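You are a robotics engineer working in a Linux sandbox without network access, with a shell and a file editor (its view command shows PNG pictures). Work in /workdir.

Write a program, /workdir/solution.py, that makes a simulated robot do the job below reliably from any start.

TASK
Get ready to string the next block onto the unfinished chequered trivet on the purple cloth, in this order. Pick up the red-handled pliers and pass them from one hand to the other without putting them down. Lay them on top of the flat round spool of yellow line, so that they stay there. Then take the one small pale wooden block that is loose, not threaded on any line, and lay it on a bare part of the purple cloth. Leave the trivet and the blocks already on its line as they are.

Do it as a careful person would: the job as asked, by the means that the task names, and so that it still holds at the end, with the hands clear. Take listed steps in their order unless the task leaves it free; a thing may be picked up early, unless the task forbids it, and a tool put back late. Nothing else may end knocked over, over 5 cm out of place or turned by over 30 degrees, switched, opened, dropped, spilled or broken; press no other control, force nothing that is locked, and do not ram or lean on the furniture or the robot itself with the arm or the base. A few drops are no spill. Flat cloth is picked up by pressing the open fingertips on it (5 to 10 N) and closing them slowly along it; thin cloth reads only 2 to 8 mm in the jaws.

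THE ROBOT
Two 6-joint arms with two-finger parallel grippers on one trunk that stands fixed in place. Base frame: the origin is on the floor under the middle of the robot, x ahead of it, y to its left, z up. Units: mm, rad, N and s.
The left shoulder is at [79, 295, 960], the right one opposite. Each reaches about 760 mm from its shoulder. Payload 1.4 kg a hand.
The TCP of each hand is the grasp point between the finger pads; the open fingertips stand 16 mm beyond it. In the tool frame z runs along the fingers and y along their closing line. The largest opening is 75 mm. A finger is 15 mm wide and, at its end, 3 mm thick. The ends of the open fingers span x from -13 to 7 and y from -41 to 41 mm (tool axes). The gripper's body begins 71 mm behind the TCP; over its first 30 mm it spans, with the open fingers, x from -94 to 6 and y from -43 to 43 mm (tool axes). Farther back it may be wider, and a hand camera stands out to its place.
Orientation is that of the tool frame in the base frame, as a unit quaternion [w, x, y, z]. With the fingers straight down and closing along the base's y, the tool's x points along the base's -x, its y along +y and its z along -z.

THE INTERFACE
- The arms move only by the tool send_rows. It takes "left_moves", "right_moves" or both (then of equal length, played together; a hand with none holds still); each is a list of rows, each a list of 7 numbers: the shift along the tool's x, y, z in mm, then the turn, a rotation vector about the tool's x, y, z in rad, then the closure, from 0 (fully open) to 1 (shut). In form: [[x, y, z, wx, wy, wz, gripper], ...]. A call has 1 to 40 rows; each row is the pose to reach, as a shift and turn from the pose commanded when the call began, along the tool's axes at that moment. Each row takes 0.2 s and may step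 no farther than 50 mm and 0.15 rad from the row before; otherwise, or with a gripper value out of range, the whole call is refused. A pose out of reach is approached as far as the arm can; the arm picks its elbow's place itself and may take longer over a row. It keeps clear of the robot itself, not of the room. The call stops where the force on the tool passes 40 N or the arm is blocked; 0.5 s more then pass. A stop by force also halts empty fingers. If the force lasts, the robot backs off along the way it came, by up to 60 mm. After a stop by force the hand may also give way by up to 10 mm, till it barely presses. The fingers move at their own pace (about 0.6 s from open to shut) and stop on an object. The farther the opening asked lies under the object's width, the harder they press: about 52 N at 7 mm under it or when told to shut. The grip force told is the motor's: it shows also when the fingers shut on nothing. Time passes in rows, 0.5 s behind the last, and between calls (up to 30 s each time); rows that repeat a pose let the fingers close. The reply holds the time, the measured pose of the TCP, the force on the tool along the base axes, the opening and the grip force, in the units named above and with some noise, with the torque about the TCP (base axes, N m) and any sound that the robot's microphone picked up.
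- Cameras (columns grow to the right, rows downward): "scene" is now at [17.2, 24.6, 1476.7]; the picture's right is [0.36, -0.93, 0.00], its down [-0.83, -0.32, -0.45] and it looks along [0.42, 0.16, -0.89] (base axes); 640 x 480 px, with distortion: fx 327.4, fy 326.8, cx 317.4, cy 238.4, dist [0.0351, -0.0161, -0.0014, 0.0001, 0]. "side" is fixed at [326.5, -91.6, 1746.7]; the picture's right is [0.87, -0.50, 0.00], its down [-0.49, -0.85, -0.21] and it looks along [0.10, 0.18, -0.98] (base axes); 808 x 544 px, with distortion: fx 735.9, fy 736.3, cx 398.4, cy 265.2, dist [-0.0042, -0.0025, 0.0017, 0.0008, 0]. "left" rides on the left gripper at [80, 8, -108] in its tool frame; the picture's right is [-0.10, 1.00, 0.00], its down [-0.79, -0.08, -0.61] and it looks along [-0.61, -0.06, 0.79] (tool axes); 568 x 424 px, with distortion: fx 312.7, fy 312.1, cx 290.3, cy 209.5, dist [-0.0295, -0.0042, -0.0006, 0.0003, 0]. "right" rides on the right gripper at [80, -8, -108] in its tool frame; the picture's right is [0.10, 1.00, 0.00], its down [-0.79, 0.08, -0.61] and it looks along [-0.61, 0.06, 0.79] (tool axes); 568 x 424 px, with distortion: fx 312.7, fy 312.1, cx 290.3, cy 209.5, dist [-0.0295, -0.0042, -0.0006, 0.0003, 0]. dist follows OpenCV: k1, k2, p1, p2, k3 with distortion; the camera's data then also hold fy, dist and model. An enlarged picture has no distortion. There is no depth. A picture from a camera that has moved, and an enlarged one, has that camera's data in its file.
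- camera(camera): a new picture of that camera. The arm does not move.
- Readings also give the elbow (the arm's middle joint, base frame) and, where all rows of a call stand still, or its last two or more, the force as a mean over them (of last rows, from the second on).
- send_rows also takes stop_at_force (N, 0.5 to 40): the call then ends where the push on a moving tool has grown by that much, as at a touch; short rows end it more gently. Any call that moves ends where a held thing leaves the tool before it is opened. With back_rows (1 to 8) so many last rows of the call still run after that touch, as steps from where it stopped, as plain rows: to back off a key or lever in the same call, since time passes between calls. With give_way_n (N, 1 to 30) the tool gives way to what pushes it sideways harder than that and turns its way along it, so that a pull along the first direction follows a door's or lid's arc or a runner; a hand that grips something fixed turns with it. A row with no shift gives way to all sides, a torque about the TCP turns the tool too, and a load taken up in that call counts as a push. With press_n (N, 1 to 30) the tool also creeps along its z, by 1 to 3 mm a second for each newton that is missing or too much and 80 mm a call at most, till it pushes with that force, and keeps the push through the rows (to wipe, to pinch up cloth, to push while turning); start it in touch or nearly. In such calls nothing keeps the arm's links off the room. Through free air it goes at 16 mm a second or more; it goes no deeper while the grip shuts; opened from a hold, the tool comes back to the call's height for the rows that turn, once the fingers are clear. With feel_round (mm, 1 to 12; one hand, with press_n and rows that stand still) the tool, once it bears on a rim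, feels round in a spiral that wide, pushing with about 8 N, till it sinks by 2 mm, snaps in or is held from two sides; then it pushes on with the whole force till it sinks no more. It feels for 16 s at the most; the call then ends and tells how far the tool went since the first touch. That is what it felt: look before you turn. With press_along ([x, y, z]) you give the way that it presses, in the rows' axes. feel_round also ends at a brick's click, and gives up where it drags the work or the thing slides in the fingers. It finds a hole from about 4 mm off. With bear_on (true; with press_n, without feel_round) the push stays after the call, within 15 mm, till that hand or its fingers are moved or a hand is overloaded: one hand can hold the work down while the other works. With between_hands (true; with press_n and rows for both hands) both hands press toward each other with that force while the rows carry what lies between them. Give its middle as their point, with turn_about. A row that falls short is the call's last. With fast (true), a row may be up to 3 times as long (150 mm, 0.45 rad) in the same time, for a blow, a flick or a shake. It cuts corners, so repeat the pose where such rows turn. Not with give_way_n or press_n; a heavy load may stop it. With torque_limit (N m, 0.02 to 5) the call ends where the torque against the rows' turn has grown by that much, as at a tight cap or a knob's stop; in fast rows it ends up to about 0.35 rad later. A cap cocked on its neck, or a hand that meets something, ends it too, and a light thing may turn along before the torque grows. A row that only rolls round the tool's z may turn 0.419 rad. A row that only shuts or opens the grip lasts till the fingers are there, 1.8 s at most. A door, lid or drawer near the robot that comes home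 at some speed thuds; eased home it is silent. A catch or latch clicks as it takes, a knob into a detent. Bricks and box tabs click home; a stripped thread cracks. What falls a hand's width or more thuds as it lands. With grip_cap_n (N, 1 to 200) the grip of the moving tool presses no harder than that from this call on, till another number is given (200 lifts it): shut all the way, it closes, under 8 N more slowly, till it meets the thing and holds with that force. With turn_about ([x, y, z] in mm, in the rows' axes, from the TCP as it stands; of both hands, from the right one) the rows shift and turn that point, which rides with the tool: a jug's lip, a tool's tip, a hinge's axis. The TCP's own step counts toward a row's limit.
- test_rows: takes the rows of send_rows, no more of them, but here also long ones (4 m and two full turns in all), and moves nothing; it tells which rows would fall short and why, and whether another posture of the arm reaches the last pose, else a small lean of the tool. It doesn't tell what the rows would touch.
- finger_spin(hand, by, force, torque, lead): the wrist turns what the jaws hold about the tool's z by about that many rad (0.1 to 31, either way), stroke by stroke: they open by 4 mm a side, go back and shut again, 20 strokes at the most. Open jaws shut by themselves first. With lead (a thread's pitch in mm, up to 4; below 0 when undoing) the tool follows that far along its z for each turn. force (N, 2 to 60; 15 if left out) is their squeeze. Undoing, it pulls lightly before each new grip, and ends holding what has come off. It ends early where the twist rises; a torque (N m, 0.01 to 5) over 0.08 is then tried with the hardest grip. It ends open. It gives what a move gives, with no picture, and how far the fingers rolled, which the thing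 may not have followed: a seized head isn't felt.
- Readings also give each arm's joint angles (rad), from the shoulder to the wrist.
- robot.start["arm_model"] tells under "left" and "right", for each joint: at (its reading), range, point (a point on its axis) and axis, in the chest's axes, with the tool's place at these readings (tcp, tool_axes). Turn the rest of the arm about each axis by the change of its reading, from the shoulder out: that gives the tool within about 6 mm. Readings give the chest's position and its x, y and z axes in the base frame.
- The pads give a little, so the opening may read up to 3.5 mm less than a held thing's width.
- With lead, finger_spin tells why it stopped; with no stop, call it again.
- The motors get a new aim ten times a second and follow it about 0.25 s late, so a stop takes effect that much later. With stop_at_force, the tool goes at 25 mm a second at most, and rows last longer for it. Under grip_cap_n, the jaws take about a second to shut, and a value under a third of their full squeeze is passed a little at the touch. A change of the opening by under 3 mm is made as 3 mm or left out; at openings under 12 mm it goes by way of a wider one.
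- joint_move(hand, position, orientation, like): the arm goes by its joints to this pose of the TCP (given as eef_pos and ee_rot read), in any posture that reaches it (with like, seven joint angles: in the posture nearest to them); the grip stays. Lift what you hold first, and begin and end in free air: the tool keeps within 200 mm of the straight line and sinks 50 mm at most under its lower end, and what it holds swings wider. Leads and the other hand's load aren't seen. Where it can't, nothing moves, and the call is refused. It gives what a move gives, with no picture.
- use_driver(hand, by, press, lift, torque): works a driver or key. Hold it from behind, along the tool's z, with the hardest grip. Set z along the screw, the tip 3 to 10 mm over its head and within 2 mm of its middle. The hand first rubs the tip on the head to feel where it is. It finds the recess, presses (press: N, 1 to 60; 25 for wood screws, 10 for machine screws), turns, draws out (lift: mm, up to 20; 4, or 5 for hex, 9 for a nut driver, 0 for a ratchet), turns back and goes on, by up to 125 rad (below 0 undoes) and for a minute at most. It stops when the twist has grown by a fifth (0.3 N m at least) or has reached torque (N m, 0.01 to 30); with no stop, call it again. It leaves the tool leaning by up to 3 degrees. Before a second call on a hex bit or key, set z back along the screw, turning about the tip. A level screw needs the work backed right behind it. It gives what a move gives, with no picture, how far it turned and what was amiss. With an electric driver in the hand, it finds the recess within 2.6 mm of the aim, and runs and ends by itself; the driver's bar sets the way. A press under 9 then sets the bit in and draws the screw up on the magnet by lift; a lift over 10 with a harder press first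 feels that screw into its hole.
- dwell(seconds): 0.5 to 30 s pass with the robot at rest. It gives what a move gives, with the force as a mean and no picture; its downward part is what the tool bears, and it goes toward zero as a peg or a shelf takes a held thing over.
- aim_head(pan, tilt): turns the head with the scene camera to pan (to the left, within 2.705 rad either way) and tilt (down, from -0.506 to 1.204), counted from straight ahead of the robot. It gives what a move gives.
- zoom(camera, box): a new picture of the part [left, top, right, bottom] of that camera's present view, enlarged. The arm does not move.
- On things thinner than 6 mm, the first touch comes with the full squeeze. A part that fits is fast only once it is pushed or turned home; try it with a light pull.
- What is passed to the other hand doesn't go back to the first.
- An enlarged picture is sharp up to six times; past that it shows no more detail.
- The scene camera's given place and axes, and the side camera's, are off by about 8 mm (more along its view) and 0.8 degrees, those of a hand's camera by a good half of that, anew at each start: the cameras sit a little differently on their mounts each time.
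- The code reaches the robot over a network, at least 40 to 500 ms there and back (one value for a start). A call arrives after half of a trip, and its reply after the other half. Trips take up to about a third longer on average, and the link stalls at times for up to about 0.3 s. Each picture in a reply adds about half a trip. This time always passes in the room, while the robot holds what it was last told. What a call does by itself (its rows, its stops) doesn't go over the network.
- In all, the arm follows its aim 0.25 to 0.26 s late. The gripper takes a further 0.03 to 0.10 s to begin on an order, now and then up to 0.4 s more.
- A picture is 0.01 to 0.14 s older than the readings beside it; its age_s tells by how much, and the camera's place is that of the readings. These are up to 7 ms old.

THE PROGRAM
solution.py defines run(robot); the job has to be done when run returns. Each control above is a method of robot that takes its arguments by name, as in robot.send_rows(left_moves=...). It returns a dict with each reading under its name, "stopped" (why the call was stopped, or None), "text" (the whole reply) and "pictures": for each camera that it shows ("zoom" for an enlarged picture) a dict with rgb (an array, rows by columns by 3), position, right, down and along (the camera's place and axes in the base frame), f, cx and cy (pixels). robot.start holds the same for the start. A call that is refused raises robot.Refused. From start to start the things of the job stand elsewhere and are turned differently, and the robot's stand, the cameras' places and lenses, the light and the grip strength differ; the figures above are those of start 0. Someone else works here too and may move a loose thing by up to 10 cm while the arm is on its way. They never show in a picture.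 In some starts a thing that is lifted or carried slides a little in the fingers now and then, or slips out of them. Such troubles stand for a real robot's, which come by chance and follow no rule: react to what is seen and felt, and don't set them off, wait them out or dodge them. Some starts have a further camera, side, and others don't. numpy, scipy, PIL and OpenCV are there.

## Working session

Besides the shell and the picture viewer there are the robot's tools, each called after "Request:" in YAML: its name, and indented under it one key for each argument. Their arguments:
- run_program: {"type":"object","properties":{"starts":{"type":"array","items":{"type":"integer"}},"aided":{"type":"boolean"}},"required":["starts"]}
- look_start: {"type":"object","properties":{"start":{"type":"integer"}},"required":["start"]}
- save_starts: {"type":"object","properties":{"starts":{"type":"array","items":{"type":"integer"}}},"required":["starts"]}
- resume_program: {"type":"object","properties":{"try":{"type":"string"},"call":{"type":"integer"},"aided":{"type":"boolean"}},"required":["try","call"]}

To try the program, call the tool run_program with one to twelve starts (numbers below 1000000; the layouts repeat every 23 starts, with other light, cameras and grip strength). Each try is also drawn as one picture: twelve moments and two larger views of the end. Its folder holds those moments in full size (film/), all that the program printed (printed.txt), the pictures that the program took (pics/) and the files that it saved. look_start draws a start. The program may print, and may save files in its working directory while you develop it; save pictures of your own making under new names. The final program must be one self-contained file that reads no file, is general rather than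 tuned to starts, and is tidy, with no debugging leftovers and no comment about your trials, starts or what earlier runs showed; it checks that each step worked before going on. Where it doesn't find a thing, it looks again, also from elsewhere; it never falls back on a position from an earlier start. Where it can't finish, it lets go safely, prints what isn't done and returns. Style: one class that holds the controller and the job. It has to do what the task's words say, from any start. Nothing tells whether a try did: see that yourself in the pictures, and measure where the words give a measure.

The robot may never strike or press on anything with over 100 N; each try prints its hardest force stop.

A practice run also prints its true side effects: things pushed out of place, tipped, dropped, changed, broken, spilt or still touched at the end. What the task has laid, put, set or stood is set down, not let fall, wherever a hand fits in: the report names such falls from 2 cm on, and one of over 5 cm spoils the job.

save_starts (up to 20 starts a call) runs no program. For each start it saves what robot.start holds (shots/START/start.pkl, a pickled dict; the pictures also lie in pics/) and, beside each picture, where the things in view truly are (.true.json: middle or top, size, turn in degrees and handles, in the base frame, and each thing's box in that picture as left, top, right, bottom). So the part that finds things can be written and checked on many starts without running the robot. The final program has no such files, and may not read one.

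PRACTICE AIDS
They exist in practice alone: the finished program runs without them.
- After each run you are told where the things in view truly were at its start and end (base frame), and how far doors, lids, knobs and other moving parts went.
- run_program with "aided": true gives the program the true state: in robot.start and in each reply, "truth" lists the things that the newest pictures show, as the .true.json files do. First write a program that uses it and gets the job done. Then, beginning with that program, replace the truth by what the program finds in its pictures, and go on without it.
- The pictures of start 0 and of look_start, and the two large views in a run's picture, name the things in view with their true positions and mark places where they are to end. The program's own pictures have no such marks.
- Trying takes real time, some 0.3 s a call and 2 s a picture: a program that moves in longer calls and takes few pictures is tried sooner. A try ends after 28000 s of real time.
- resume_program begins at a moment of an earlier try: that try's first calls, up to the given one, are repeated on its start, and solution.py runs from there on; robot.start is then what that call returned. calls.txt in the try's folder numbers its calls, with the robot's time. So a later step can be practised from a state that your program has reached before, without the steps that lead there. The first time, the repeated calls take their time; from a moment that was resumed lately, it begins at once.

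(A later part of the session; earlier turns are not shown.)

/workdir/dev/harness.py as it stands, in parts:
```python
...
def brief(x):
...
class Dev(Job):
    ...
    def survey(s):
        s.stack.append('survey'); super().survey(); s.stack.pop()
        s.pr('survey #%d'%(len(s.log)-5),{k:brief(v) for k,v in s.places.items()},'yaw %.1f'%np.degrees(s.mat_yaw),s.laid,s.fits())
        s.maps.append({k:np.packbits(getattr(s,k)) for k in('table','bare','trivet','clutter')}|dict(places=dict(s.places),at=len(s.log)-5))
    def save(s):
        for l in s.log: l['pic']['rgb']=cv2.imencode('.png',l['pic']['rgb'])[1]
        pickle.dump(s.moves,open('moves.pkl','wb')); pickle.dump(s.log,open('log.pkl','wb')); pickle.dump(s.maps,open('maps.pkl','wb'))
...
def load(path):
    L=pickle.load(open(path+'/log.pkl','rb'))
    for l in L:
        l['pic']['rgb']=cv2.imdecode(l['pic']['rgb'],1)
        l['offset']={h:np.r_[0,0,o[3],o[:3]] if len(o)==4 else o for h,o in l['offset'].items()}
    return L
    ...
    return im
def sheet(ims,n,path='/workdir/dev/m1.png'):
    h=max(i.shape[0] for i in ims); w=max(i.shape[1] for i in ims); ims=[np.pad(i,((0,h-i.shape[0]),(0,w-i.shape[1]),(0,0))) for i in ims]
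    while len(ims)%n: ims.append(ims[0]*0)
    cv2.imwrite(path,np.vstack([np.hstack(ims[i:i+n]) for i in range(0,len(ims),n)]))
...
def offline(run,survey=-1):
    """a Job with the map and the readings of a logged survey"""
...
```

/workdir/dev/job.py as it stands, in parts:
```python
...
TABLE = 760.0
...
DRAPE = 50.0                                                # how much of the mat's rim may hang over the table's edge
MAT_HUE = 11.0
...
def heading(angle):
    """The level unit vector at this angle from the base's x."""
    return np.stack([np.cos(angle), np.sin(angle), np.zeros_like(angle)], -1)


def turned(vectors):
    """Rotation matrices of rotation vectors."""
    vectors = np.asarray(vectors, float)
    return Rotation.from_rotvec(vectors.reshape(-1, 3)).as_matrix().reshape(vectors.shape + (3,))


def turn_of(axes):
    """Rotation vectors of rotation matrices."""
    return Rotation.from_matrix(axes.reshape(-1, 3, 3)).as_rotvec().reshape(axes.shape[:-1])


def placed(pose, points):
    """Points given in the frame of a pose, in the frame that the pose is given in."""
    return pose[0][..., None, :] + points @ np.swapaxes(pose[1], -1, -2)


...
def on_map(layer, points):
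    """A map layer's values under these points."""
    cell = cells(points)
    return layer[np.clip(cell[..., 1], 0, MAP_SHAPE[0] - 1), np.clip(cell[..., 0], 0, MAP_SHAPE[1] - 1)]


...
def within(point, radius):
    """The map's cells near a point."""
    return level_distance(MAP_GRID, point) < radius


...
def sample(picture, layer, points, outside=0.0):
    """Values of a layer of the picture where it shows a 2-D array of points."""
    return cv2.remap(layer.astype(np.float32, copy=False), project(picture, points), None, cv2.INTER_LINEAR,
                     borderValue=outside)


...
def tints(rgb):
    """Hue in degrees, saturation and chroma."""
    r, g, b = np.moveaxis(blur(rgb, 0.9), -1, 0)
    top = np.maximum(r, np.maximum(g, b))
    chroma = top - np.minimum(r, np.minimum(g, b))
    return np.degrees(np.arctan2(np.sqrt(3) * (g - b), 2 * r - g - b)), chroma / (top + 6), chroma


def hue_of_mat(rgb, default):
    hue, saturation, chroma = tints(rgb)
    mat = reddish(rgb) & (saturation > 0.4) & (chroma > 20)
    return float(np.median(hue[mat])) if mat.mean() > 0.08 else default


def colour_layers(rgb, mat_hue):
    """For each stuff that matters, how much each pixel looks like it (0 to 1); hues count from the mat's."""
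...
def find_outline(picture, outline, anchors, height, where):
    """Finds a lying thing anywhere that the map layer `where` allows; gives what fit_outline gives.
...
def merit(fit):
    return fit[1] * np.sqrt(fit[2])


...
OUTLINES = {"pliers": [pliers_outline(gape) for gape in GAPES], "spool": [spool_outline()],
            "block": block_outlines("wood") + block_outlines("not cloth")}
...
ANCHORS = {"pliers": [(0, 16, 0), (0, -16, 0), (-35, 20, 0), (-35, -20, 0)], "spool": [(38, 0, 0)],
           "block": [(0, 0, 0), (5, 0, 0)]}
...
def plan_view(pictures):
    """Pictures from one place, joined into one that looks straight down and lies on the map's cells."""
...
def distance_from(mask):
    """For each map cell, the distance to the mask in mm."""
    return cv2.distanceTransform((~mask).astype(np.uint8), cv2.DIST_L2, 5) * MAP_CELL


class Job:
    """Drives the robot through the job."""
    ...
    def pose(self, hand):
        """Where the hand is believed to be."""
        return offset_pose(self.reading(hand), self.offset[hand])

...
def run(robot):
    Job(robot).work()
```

```bash
cd /workdir && python - <<'E'
import glob
from PIL import Image, ImageDraw
fs=sorted(glob.glob('runs/027_start155/pics/*.png'))
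print([f.split('/')[-1][:-4] for f in fs[30:]])
fs=[f for f in fs if 'left' in f][-12:]
W,H=378,282
im=Image.new('RGB',(W*4,H*3))
for i,f in enumerate(fs):
    t=Image.open(f).convert('RGB').resize((W,H)); ImageDraw.Draw(t).text((4,4),f.split('/')[-1],fill='yellow'); im.paste(t,(i%4*W,i//4*H))
im.save('dev/m155.png')
E
cat dev/wrapper.py; cat dev/t16.py
```

```text
['083_zoom', '084_zoom', '090_left', '095_scene', '096_zoom', '097_zoom', '098_zoom', '099_zoom', '104_left', '106_left', '108_left', '111_left', '118_left', '122_left', '124_left', '126_left', '128_left', '132_left', '134_left', '136_left', '138_left', '140_left', '147_left', '152_scene', '153_zoom', '154_zoom', '155_zoom', '156_zoom', '161_left', '163_left', '165_left', '169_left', '175_scene', '176_zoom', '177_zoom', '178_zoom', '179_zoom', '182_left', '187_scene', '188_zoom', '189_zoom', '190_zoom', '191_zoom', '194_right', '197_right', '201_scene', '202_zoom', '203_zoom', '204_zoom', '205_zoom', '207_right', '211_right', '212_right', '214_right', '216_right', '218_right', '222_right', '223_right']
import sys; sys.path.insert(0,'/workdir/dev')
from harness import dev_run as run
import sys; sys.path.insert(0,'/workdir/dev')
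from harness import *
import glob,types
# replay the first survey of logged runs
for run in sorted(glob.glob('/workdir/runs/'+sys.argv[1]+'*')):
    L=load(run); l=L[2]; j=offline(run.split('/')[-1].replace('start',''),0)
    k=Job(j.robot); pics=iter([x['pic'] for x in L[2:7]]); k.picture=lambda *a:next(pics); k.park=lambda h:0; k.robot.aim_head=lambda **a:k.state
    k.survey(); T=l['T']
    print(run[-11:],{n:brief(v) for n,v in k.places.items()},'area %.2f'%((k.bare|k.trivet).sum()*2.25/CLOTH_AREA),np.degrees(k.gape),T['pliers']['centre'])
```

View /workdir/dev/m155.png

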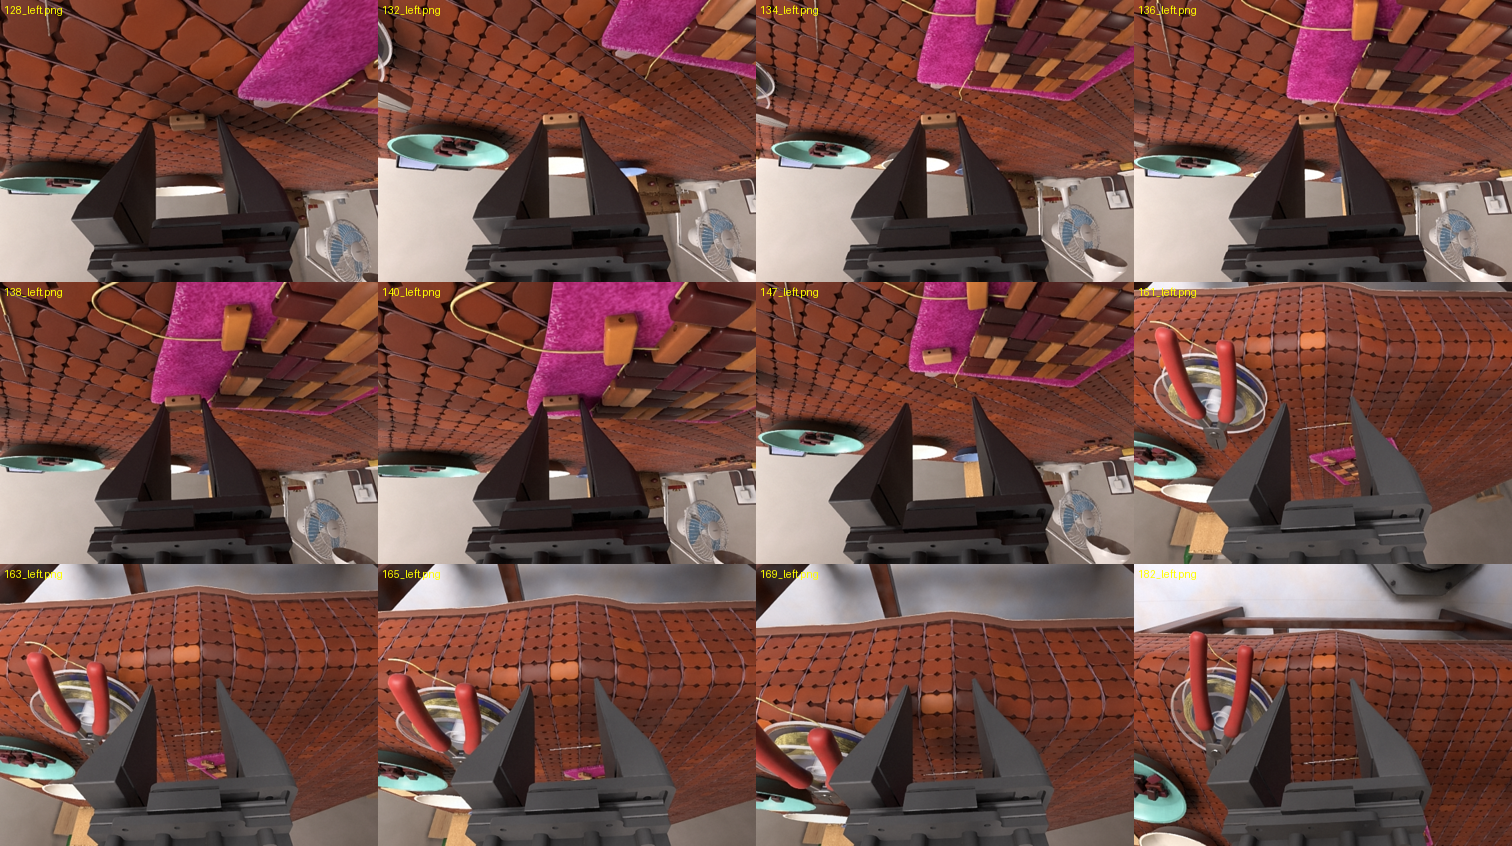

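```bash
cd /workdir && sed -n '/^def colour_layers/,/^def edge(/p;/^def block_outlines/,/^def spool_outline/p;/^def across_outline/,/^def prism/p;/^def find_thing/,/^def fit_held_pliers/p;/^def seems_there/,/^def track_cloth/p' dev/job.py; grep -nE "^(LEAST|GOOD|MATCH|OUTL|BALANCE|BY_PLATE)[A-Z_]* *=" -A1 dev/job.py
```

```text
def colour_layers(rgb, mat_hue):
    """For each stuff that matters, how much each pixel looks like it (0 to 1); hues count from the mat's."""
    hue, saturation, chroma = tints(rgb)
    hue, lit = hue - mat_hue, ramp(chroma, 5, 14)
    cloth = ramp(hue, -20, -30) * ramp(hue, -85, -70) * ramp(saturation, 0.25, 0.4) * lit
    return {"handle": ramp(hue, -3, -6) * ramp(hue, -24, -17) * ramp(saturation, 0.35, 0.52) * lit,
            "steel": ramp(saturation, 0.45, 0.25),
            "wood": ramp(hue, 4.5, 8.5) * ramp(hue, 32, 24) * ramp(saturation, 0.12, 0.25) * lit,
            "line": ramp(hue, 15, 23) * ramp(hue, 70, 55) * ramp(saturation, 0.1, 0.25) * lit,
            "cloth": cloth,
            "not cloth": 1 - cloth,
            "mat": ramp(np.abs(hue), 13, 8) * ramp(saturation, 0.2, 0.35),
            "dull": -np.log(blur(rgb, 0.9).max(2) + 3 * chroma + 5) / 1.2}


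def edge(layer, points, outward, radius=0.0, half_height=0.0, along=None):
def block_outlines(layer):
    """The block on its broad and on its narrow side, from where its middle is when it lies flat."""
    corners = np.array([[1, 1, 0], [-1, 1, 0], [-1, -1, 0], [1, -1, 0], [1, 1, 0]])
    return [[straight_edges(layer, corners * [BLOCK[0] / 2 - 1, width / 2 - 1, 0] + (height - BLOCK[2]) / 2 * UP, 1.5,
                            radius=1, half_height=height / 2 - 1)] for width, height in (BLOCK[1:], BLOCK[:0:-1])]


def spool_outline():
def across_outline(picture, outline, poses, steps):
    """For each pose: the outline's points, their outward directions, and their layers' values so many mm outward."""
    found, top, back = [], poses[1][:, None, :, 2], np.swapaxes(poses[1], 1, 2)
    for layer, points, outward, along, radius, half_height in outline:
        points = placed(poses, points)
        normal = unit(np.cross(along @ back, points - picture["pose"][0]))
        outward = np.where(dot(normal, outward @ back)[..., None] < 0, -normal, normal)
        points = points + radius * outward + half_height * np.tanh(20 * dot(outward, top))[..., None] * top
        values = [sample(picture, picture["layers"][layer], points + step * outward, np.nan) for step in steps]
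        found.append((points, outward, np.stack(values, -1)))
    return [np.concatenate(parts, 1) for parts in zip(*found)]


def outline_match(picture, outline, poses, margin):
    """For each pose and point, how much more the stuff shows just inside the outline than outside; NaN if hidden."""
    return across_outline(picture, outline, poses, (-margin, margin))[2] @ [1, -1]


def edge_misses(picture, outline, pose, reach):
    """The outline's points, outward directions, how far outward the picture's edge lies, and how clear it is."""
    points, outward, values = (a[0] for a in across_outline(picture, outline, (pose[0][None], pose[1][None]),
                                                            np.linspace(-reach, reach, 15)))
    values = np.where(np.isfinite(values.sum(1, keepdims=True)), values, 0)
    inside, outside = values[:, :2].mean(1), values[:, -2:].mean(1)
    share = (values.mean(1) - outside) / np.maximum(inside - outside, 0.1)
    return points, outward, reach * (2 * np.clip(share, 0, 1) - 1), ramp(inside - outside, 0.25, 0.7)


def fit_outline(picture, outline, guess, spread, margin=3.0, unseen=0.0):
    """Fits an outline to a picture near a guessed pose: a coarse search, then least squares on the edges.

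    spread holds how far the guess may be off: shifts along and turns about the thing's own axes; unseen is what
    a point out of view counts for.  Gives the pose, how well the part of the outline that is in view matches
    (0 to 1), and the share that is in view.
    """
    def poses(steps):
        return compose(guess, ((steps * spread)[..., :3], turned((steps * spread)[..., 3:])))

    def cost(steps):
        match = np.nan_to_num(outline_match(picture, outline, poses(steps), margin), nan=unseen)
        return 0.01 * dot(steps, steps) - match.mean(1)

    best = minimise(cost, np.zeros(6), 1.0, rounds=8)[0]
    for reach in margin * np.array([1.5, 1.5, 1.2, 1, 0.8, 0.8]):
        position, axes = poses(best)
        points, outward, misses, clear = edge_misses(picture, outline, (position, axes), reach)
        slopes = np.hstack([outward @ guess[1], np.cross(points - position, outward) @ guess[1]]) * spread
        slopes = np.hstack([slopes, np.ones((len(slopes), 1))])     # blur may swell or shrink the whole outline
        step = np.zeros(7)
        for _ in range(4):
            weighted = slopes.T * clear / (1 + ((misses - slopes @ step) / (0.25 * reach)) ** 2)
            step = np.linalg.solve(weighted @ slopes + np.eye(7), weighted @ misses - np.append(best, 0))
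        best = best + step[:6]
    match = outline_match(picture, outline, poses(best[None]), 2.0)[0]
    seen = np.isfinite(match)
    return poses(best), match[seen].sum() / max(seen.sum(), 1), seen.mean()


def find_outline(picture, outline, anchors, height, where):
    """Finds a lying thing anywhere that the map layer `where` allows; gives what fit_outline gives.

    anchors are points of the thing that show its first layer: they are tried on the spots where that stands out.
    """
    grid = MAP_GRID + (height - TABLE) * UP
    layer = np.nan_to_num(sample(picture, picture["layers"][outline[0][0]], grid))
    shown = (blur(layer, 3 / MAP_CELL) - blur(layer, 14 / MAP_CELL)) * where
    spots = []
    while len(spots) < 40 and shown.max() > 0.15:
        row, column = np.unravel_index(shown.argmax(), MAP_SHAPE)
        spots.append(grid[row, column])
        cv2.circle(shown, (int(column), int(row)), round(9 / MAP_CELL), 0, -1)
    if not spots:
        return None, 0.0, 0.0
    spot, anchor, yaw = grid_of(range(len(spots)), range(len(anchors)), np.radians(np.arange(0, 360, 10)))
    axes = turned(yaw[:, None] * UP)
    positions = np.array(spots)[spot] - dot(axes, np.array(anchors, float)[anchor, None])
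    coarse = [(layer, *(values[::2] for values in rim), half_height) for layer, *rim, half_height in outline]
    scores = np.nan_to_num(outline_match(picture, coarse, (positions, axes), 4.0)).mean(1)
    fits = []
    for _ in range(3):
        i = scores.argmax()
        if scores[i] > -1:
            fits.append(fit_outline(picture, outline, (positions[i], axes[i]), [6, 6, 0, 0, 0, 0.17]))
        scores[np.linalg.norm(positions - positions[i], axis=1) < 15] = -1
    return max(fits, key=merit)


def merit(fit):
    return fit[1] * np.sqrt(fit[2])


def best_fit(fits, enough):
    """The best of some fits; those behind one that matches well enough are not made."""
    made = []
    for fit in fits:
        made.append(fit)
        if fit[1] > enough and fit[2] > 0.25:
            break
    return max(made, key=merit)


def prism(sections, half_height):
def find_thing(picture, name, where, support=TABLE, last=None):
    """The pose of a thing that lies on something of this height, or None.  Far from its last place it must be plain."""
    fit = best_fit((find_outline(picture, outline, ANCHORS[name], support + ORIGIN_HEIGHT[name], where)
                    for outline in OUTLINES[name]), LEAST_MATCH[name] + 0.18)
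    strayed = fit[0] is not None and last is not None and level_distance(fit[0][0], last) > 200
    return fit[0] if merit(fit) > LEAST_MATCH[name] + 0.16 * strayed else None


def fit_held_pliers(picture, guess, spread, pivot):
def seems_there(picture, name, pose):
    """Whether a thing seems to be in its place, however unclear its edges are."""
    if name == "spool":
        disc = pose[0] + np.array([0.2, 0.4, 0.6])[:, None, None] * HULLS[name]
        mat = sample(picture, picture["layers"]["mat"], disc, np.nan)
        return np.nansum(mat) <= 0.4 * np.isfinite(mat).sum()
    inside = across_outline(picture, OUTLINES[name][0], (pose[0][None], pose[1][None]), [-3.0])[2]
    return np.nansum(inside) > {"pliers": 0.7, "block": 0.35}[name] * np.isfinite(inside).sum()


def track_thing(picture, name, expected, leeway):
    """The pose of a thing that lies about where expected, or None."""
    spread = [leeway, leeway, 0, 0, 0, {"pliers": 0.1, "spool": 0, "block": 0.2}[name]]
    pose, match, share = best_fit((fit_outline(picture, outline, expected, spread) for outline in OUTLINES[name]), 0.86)
    return pose if match > 0.5 and share > 0.5 * LEAST_SHARE[name] else None


def track_cloth(picture, bare, expected):
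197:BY_PLATE = MAP_GRID[..., 0] < PLATE[1, 0] + 50              # where the plate may hide the table from the head
198-
--
583:OUTLINES = {"pliers": [pliers_outline(gape) for gape in GAPES], "spool": [spool_outline()],
584-            "block": block_outlines("wood") + block_outlines("not cloth")}
--
591:LEAST_MATCH = {"pliers": 0.45, "spool": 0.33, "block": 0.64}
592:LEAST_SHARE = {"pliers": 0.25, "spool": 0.2, "block": 0.5}
593-WEIGHTS = {"pliers": 2.5, "block": 0.0}
--
595:BALANCE = {"pliers": np.array([8.0, 0, 0]), "block": np.zeros(3)}
596-
```

```bash
cd /workdir && sed -n '/    def __init__/,/    def reading/p;/    def picture(/,/    def look(/p' dev/job.py; cat runs/027_start155/pics/153_zoom.json; echo; cat runs/027_start155/pics/152_scene.json; echo; cat dev/t30.py; grep -n "def offline" -A25 dev/harness.py
```

```text
    def __init__(self, robot):
        self.robot = robot
        self.state = robot.start
        self.command = {hand: self.reading(hand) for hand in SIDE}   # the pose that each arm was last told
        self.trim = {hand: np.zeros(6) for hand in SIDE}             # shift and turn that commands need on top
        self.offset = {hand: np.zeros(6) for hand in SIDE}           # true shift and turn against the reading
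        self.mount = {hand: [] for hand in SIDE}                     # measurements of its camera's shift on the mount
        self.hue = {hand: MAT_HUE for hand in SIDE}                  # of the mat, in that hand's camera
        self.asked = {hand: FULL_OPENING for hand in SIDE}           # the opening last asked for
        self.held = {hand: None for hand in SIDE}                    # name and pose in the tool frame
        self.places = dict.fromkeys([*OUTLINES, "cloth"])            # poses of the lying things, None if unknown
        self.last_known = {}                                         # where each of them was last known to be
        self.seen_by = {}                                            # which hand last saw each of them
        self.missed = {}                                             # where a hand last looked for each in vain
        self.setbacks = []                                           # tool poses at which something went wrong
        self.gape = 0.0                                              # how far open the pliers lie
        self.mat_yaw = 0.0
        self.eye = None                                              # where the map was seen from
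        self.table = self.bare = self.trivet = self.clutter = np.zeros(MAP_SHAPE, bool)   # masks on the map
        self.relief = np.full(MAP_SHAPE, TABLE + CLUTTER_HEIGHT)     # top of whatever stands on the table
        self.free = np.zeros(MAP_SHAPE)                              # distance to those things and the table's edge
        self.off_clutter = np.zeros(MAP_SHAPE)                       # distance to those that are not part of the job
        self.taker = None                                            # the hand that the pliers were passed to
        self.laid = {"pliers": False, "block": False}

    # ------------------------------------------------------------------------------------------ the arms

    def reading(self, hand):
    def picture(self, camera, box=None):
        reply = self.robot.camera(camera=camera) if box is None else self.robot.zoom(camera=camera, box=box)
        picture = dict(reply["pictures"][camera if box is None else "zoom"])
        axes = np.stack([picture["right"], picture["down"], picture["along"]], 1)
        picture["pose"] = np.array(picture["position"], float), turned(turn_of(axes))
        return picture

    def hand_picture(self, hand):
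        """A picture of a hand's camera, posed in the tool frame.  Open fingers show how the camera truly sits."""
        picture = self.picture(hand)
        if not self.holder("pliers"):
            self.hue[hand] = hue_of_mat(picture["rgb"], self.hue[hand])
        picture["layers"] = colour_layers(picture["rgb"], self.hue[hand])
        position, axes = picture["pose"] = compose(inverse(self.reading(hand)), picture["pose"])
        if self.opening(hand) > 30 and not self.held[hand]:
            outline, fingers = finger_outline(self.opening(hand)), (np.zeros(3), np.eye(3))
            for spread in ([6, 5, 8], [4, 4, 4], [4, 4, 4], [4, 4, 4]):
                fingers, match, _ = fit_outline(picture, outline, fingers, spread + [0, 0, 0], 1.5)
            if match > 0.5:
                self.mount[hand].append(-fingers[0])
        picture["pose"] = position + np.median(self.mount[hand] or [np.zeros(3)], 0), axes
        return hidden(picture, gripper_pieces(self.opening(hand)))

    def look(self, hand):
{"position": [27.0, 18.5, 1483.9], "right": [0.2453, -0.9694, 0.0], "down": [-0.816, -0.2065, -0.5399], "along": [0.5234, 0.1324, -0.8417], "f": 746.2, "cx": 587.4, "cy": 181.5, "age_s": 0.098}
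{"position": [27.0, 18.5, 1483.9], "right": [0.2453, -0.9694, 0.0], "down": [-0.816, -0.2065, -0.5399], "along": [0.5234, 0.1324, -0.8417], "f": 256.2, "cx": 317.4, "cy": 238.4, "fy": 255.7, "dist": [0.0351, -0.0161, -0.0014, 0.0001, 0], "model": "radial", "age_s": 0.104}
import sys,glob,os; sys.path.insert(0,'/workdir/dev')
from harness import *
from multiprocessing import Pool
def one(d):
    try: j=offline(d.split('/')[-1].replace('start',''),0)
    except Exception as e: return None
    L=j.L; p=planof(L,j.at); T=L[j.at]['T']
    if 'pale wooden block' not in T: return None
    t=true_block(T['pale wooden block']); j.places['block']=None; where=j.where('block')
    a=find_thing(p,'block',where); f=find_outline(p,OUTLINES['block'][0],ANCHORS['block'],TABLE+4,where&within(t[0],40))
    fp=max([(find_outline(p,o,ANCHORS['block'],TABLE+4,where&~within(t[0],55)),k) for k,o in enumerate(OUTLINES['block'][:2])],key=lambda f:f[0][1])
    c,r=cells(fp[0][0][0]); im=np.pad((255*(p['rgb'][...,::-1]/255.)**.7).astype(np.uint8),((30,30),(30,30),(0,0)))[r:r+60,c:c+60]
    im=cv2.resize(im,None,fx=3,fy=3,interpolation=cv2.INTER_CUBIC); cv2.putText(im,'%s %s %.2f/%.2f k%d'%(d[-3:],'ok' if a and level_distance(a[0],t[0])<35 else 'BAD',f[1],fp[0][1],fp[1]),(2,12),0,.42,(255,255,255)); cv2.putText(im,str(fp[0][0][0][:2].round()),(2,175),0,.42,(255,255,255)); return im
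if __name__=='__main__':
    sheet([r for r in Pool(2).map(one,sorted(sum([glob.glob('/workdir/runs/%s*'%p) for p in sys.argv[1:]],[]))) if r is not None],8)
115:def offline(run,survey=-1):
116-    """a Job with the map and the readings of a logged survey"""
117-    import types
118-    run='/workdir/runs/'+run.replace('_','_start'); L=load(run); m=pickle.load(open(run+'/maps.pkl','rb'))[survey]; l=L[m['at']]
119-    st={}
120-    for h in SIDE:
121-        p,R=l['reading'][h]; x,y,z,w=Rotation.from_matrix(R).as_quat()
122-        st.update({h+'_eef_pos':p,h+'_ee_rot':[w,x,y,z],h+'_joint angles':np.insert(l['joints'][h],2,0),h+'_opening':l['opening'][h]})
123-    j=Job(types.SimpleNamespace(start=st))
124-    for k in('table','bare','trivet','clutter'): setattr(j,k,np.unpackbits(m[k]).reshape(MAP_SHAPE)>0)
125-    j.places=dict(m['places']); j.offset={h:l['offset'][h].copy() for h in SIDE}; j.mat_yaw=L[-1]['mat_yaw']; j.L=L; j.at=m['at']; j.eye=l['pic']['pose'][0]
126-    j.laid['pliers']=bool(j.places['pliers']) and j.places['pliers'][0][2]>780
127-    j.note('block',j.places['block']); return j
```

```bash
cd /workdir && cat > dev/t41.py <<'E'
import sys,glob,json,types,os; sys.path.insert(0,'/workdir/dev')
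from harness import *
from PIL import Image
def pic(f):
    p=json.load(open(f[:-4]+'.json')); p['rgb']=np.array(Image.open(f).convert('RGB'))
    axes=np.stack([p['right'],p['down'],p['along']],1); p['pose']=np.array(p['position'],float),turned(turn_of(axes)); return p
def surveys(run):
    fs=sorted(glob.glob('/workdir/runs/%s/pics/*.png'%run))
    return [fs[i:i+5] for i in range(len(fs)-1) if fs[i].endswith('scene.png') and fs[i+1].endswith('zoom.png')]
def blank():
    k=Job(offline('025_142',0).robot); k.park=lambda h:0; k.robot.aim_head=lambda **a:k.state; return k
def replay(k,fs):
    P=[pic(f) for f in fs]; pics=iter(P); k.picture=lambda *a:next(pics); k.survey()
    plan=plan_view(P); plan['layers']=colour_layers(plan['rgb'],hue_of_mat(plan['rgb'],MAT_HUE)); return plan
if __name__=='__main__':
    k=blank(); ims=[]
    for n,fs in enumerate(surveys('027_start155')[:4]):
        if n==1: k.taker='right'
        plan=replay(k,fs); print(n,{a:brief(v) for a,v in k.places.items()})
        if n==1: k.laid['pliers']=True
        where=k.where('block'); t=np.array([703,55,764.]) if n<3 else np.array([579,125,764.])
        for name,w in (('true',where&within(t,40)),('else',where&~within(t,50))):
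            fits=[find_outline(plan,o,ANCHORS['block'],TABLE+4,w) for o in OUTLINES['block']]
            print('   ',name,[(None if f[0] is None else f[0][0][:2].round().tolist(),round(merit(f),2)) for f in fits])
        if n in(0,1,3):
            im=(255*(plan['rgb'][...,::-1]/255.)**.7).astype(np.uint8).copy()
            for m,c in((where,(0,255,0)),(distance_from(~k.table)>DRAPE,(255,255,0))):
                cv2.drawContours(im,cv2.findContours(m.astype(np.uint8),cv2.RETR_LIST,cv2.CHAIN_APPROX_NONE)[0],-1,c,1)
            ims.append(im[200:750,50:550])
    cv2.imwrite('/workdir/dev/m1.png',np.hstack(ims))
E
python dev/t41.py
```

```text
0 {'pliers': '[374.4 463.3 768. ]@104', 'spool': '[575.8 -91.7 782. ]@60', 'block': '[442.4 -54.4 764. ]@142', 'cloth': '[607.  139.5 762. ]@0'}
    true [([741.0, 70.0], np.float64(0.87)), ([738.0, 69.0], np.float64(1.0)), (None, np.float64(0.0)), (None, np.float64(0.0))]
    else [([442.0, -54.0], np.float64(0.87)), ([852.0, -314.0], np.float64(0.77)), ([649.0, 129.0], np.float64(0.38)), ([647.0, 130.0], np.float64(0.44))]
1 {'pliers': '[566.8 -96.  790. ]@28', 'spool': '[577.2 -91.  782. ]@-10', 'block': '[442.3 -54.4 764. ]@142', 'cloth': '[607.  139.5 762. ]@0'}
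    true [([741.0, 70.0], np.float64(0.89)), ([738.0, 69.0], np.float64(0.99)), (None, np.float64(0.0)), (None, np.float64(0.0))]
    else [([442.0, -54.0], np.float64(0.85)), ([847.0, -314.0], np.float64(0.78)), ([649.0, 129.0], np.float64(0.38)), ([658.0, 326.0], np.float64(0.43))]
2 {'pliers': '[566.8 -96.  790. ]@28', 'spool': '[577.2 -91.  782. ]@-10', 'block': '[741.5  70.2 764. ]@65', 'cloth': '[607.  139.5 762. ]@0'}
    true [([741.0, 70.0], np.float64(0.9)), ([738.0, 69.0], np.float64(1.0)), (None, np.float64(0.0)), (None, np.float64(0.0))]
    else [([442.0, -54.0], np.float64(0.85)), ([852.0, -314.0], np.float64(0.78)), ([649.0, 129.0], np.float64(0.38)), ([659.0, 326.0], np.float64(0.43))]
3 {'pliers': '[566.7 -96.1 790. ]@28', 'spool': '[577.3 -91.  782. ]@-0', 'block': '[442.2 -54.3 764. ]@142', 'cloth': '[607.  139.5 762. ]@0'}
    true [([615.0, 139.0], np.float64(0.4)), ([612.0, 138.0], np.float64(0.45)), ([614.0, 139.0], np.float64(0.98)), ([612.0, 139.0], np.float64(1.0))]
    else [([442.0, -54.0], np.float64(0.85)), ([847.0, -314.0], np.float64(0.78)), ([652.0, 130.0], np.float64(0.38)), ([659.0, 326.0], np.float64(0.43))]
```

View /workdir/dev/m1.png

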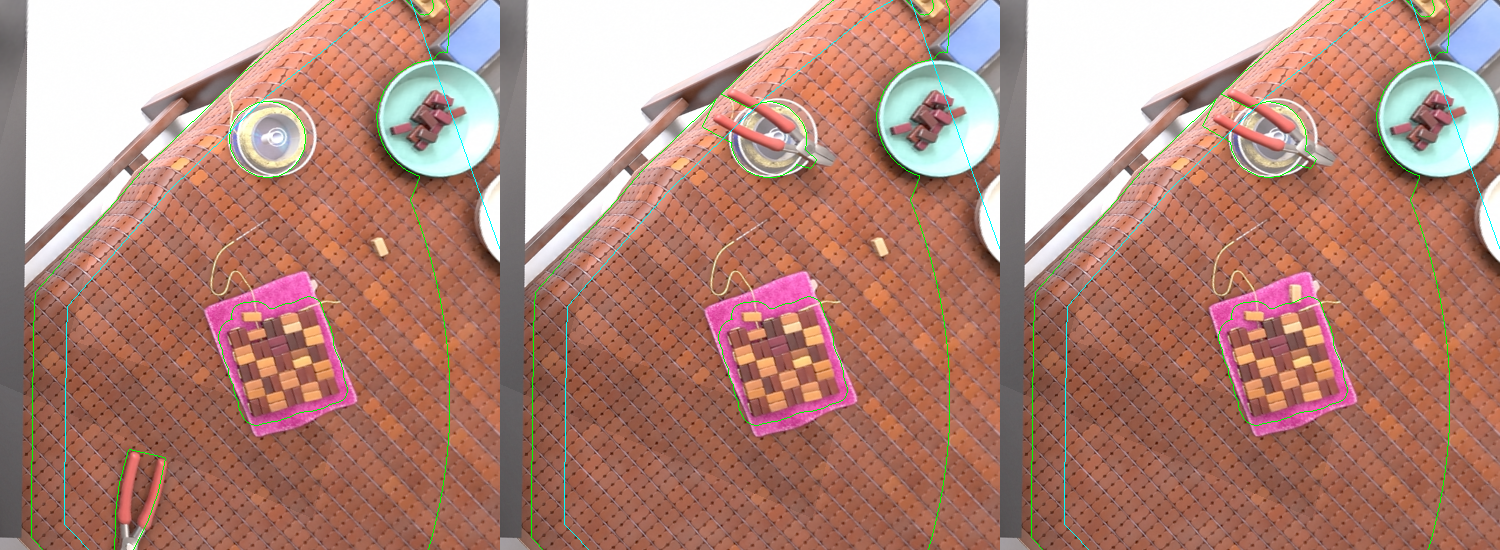

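```bash
cd /workdir && ls shots/0 | head -20; nproc; ls runs | wc -l; cat > dev/t42.py <<'E'
import sys; sys.path.insert(0,'/workdir/dev')
from t41 import *
from multiprocessing import Pool
def truth(start):
    for f in glob.glob('/workdir/shots/%d/**/*.true.json'%(start%23),recursive=True):
        T=json.load(open(f)); T=T if isinstance(T,list) else T.get('things',T)
        for t in (T if isinstance(T,list) else []):
            if t['name']=='pale wooden block': return np.array(t.get('centre',t.get('middle')),float)
def feats(plan,pose):
    g=np.array([[x,y,0] for x in(-7,-3.5,0,3.5,7) for y in(-2,0,2)],float); P=placed(pose,g)
    ring=pose[0]+np.array([r*heading(np.array(a)) for a in np.arange(0,6.28,.2) for r in(24,30,36)])
    rgb=plan['rgb'].astype(np.float32); hue,sat,chroma=tints(plan['rgb']); mh=hue_of_mat(plan['rgb'],MAT_HUE)
    s=lambda L,P:np.nanmedian(sample(plan,L.astype(np.float32),P,np.nan))
    return s(hue,P)-mh,s(hue,P)-s(hue,ring),s(sat,P)/s(sat,ring),s(rgb[...,1],P)/s(rgb[...,1],ring)
def one(run):
    try:
        S=surveys(run); t=truth(int(run.split('start')[1]))
        if not S or t is None: return None
        k=blank(); plan=replay(k,S[0]); where=k.where('block'); out={'run':run,'t':t,'found':k.places['block']}
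        rim=distance_from(~k.table)
        for name,w in (('true',where&within(t,50)),('else',where&~within(t,60))):
            fits=[find_outline(plan,o,ANCHORS['block'],TABLE+4,w) for o in OUTLINES['block'][:2]]
            out[name]=[(f[0][0],merit(f),float(on_map(rim,f[0][0])),*feats(plan,f[0])) for f in fits if f[0] is not None]
        return out
    except Exception as e: print(run,repr(e))
if __name__=='__main__':
    runs={}
    for d in sorted(os.listdir('/workdir/runs')):
        if 'start' in d and int(d[:3])>=12 and surveys(d) and open('/workdir/runs/%s/calls.txt'%d).readline().split()[0]=='1': runs[d.split('start')[1]]=d
    R=[r for r in Pool(2).map(one,list(runs.values())) if r]
    pickle.dump(R,open('/workdir/dev/t42.pkl','wb')); print(len(R))
E
python - <<'E'
import json,glob
f=glob.glob('/workdir/shots/0/**/*.true.json',recursive=True); print(f); T=json.load(open(f[0])); print(type(T), str(T)[:400])
E
```

```text
pics
start.pkl
2
120
['/workdir/shots/0/pics/000_side.true.json', '/workdir/shots/0/pics/000_scene.true.json', '/workdir/shots/0/pics/000_right.true.json', '/workdir/shots/0/pics/000_left.true.json']
<class 'dict'> {'time_s': 0.0, 'things': [{'name': 'pliers', 'centre': [269.0, 356.0, 768.0], 'size': [173.0, 40.0, 16.0], 'yaw': -23.0, 'tilt': 1, 'foot_top_z': [758.0, 777.0], 'handles': [[235.0, 379.0, 767.0]], 'box': [147, 145, 247, 184]}, {'name': 'line spool', 'centre': [496.0, -91.0, 771.0], 'size': [111.0, 111.0, 22.0], 'yaw': -9.0, 'tilt': 0, 'foot_top_z': [760.0, 782.0], 'box': [470, 316, 557, 402]}, {
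```

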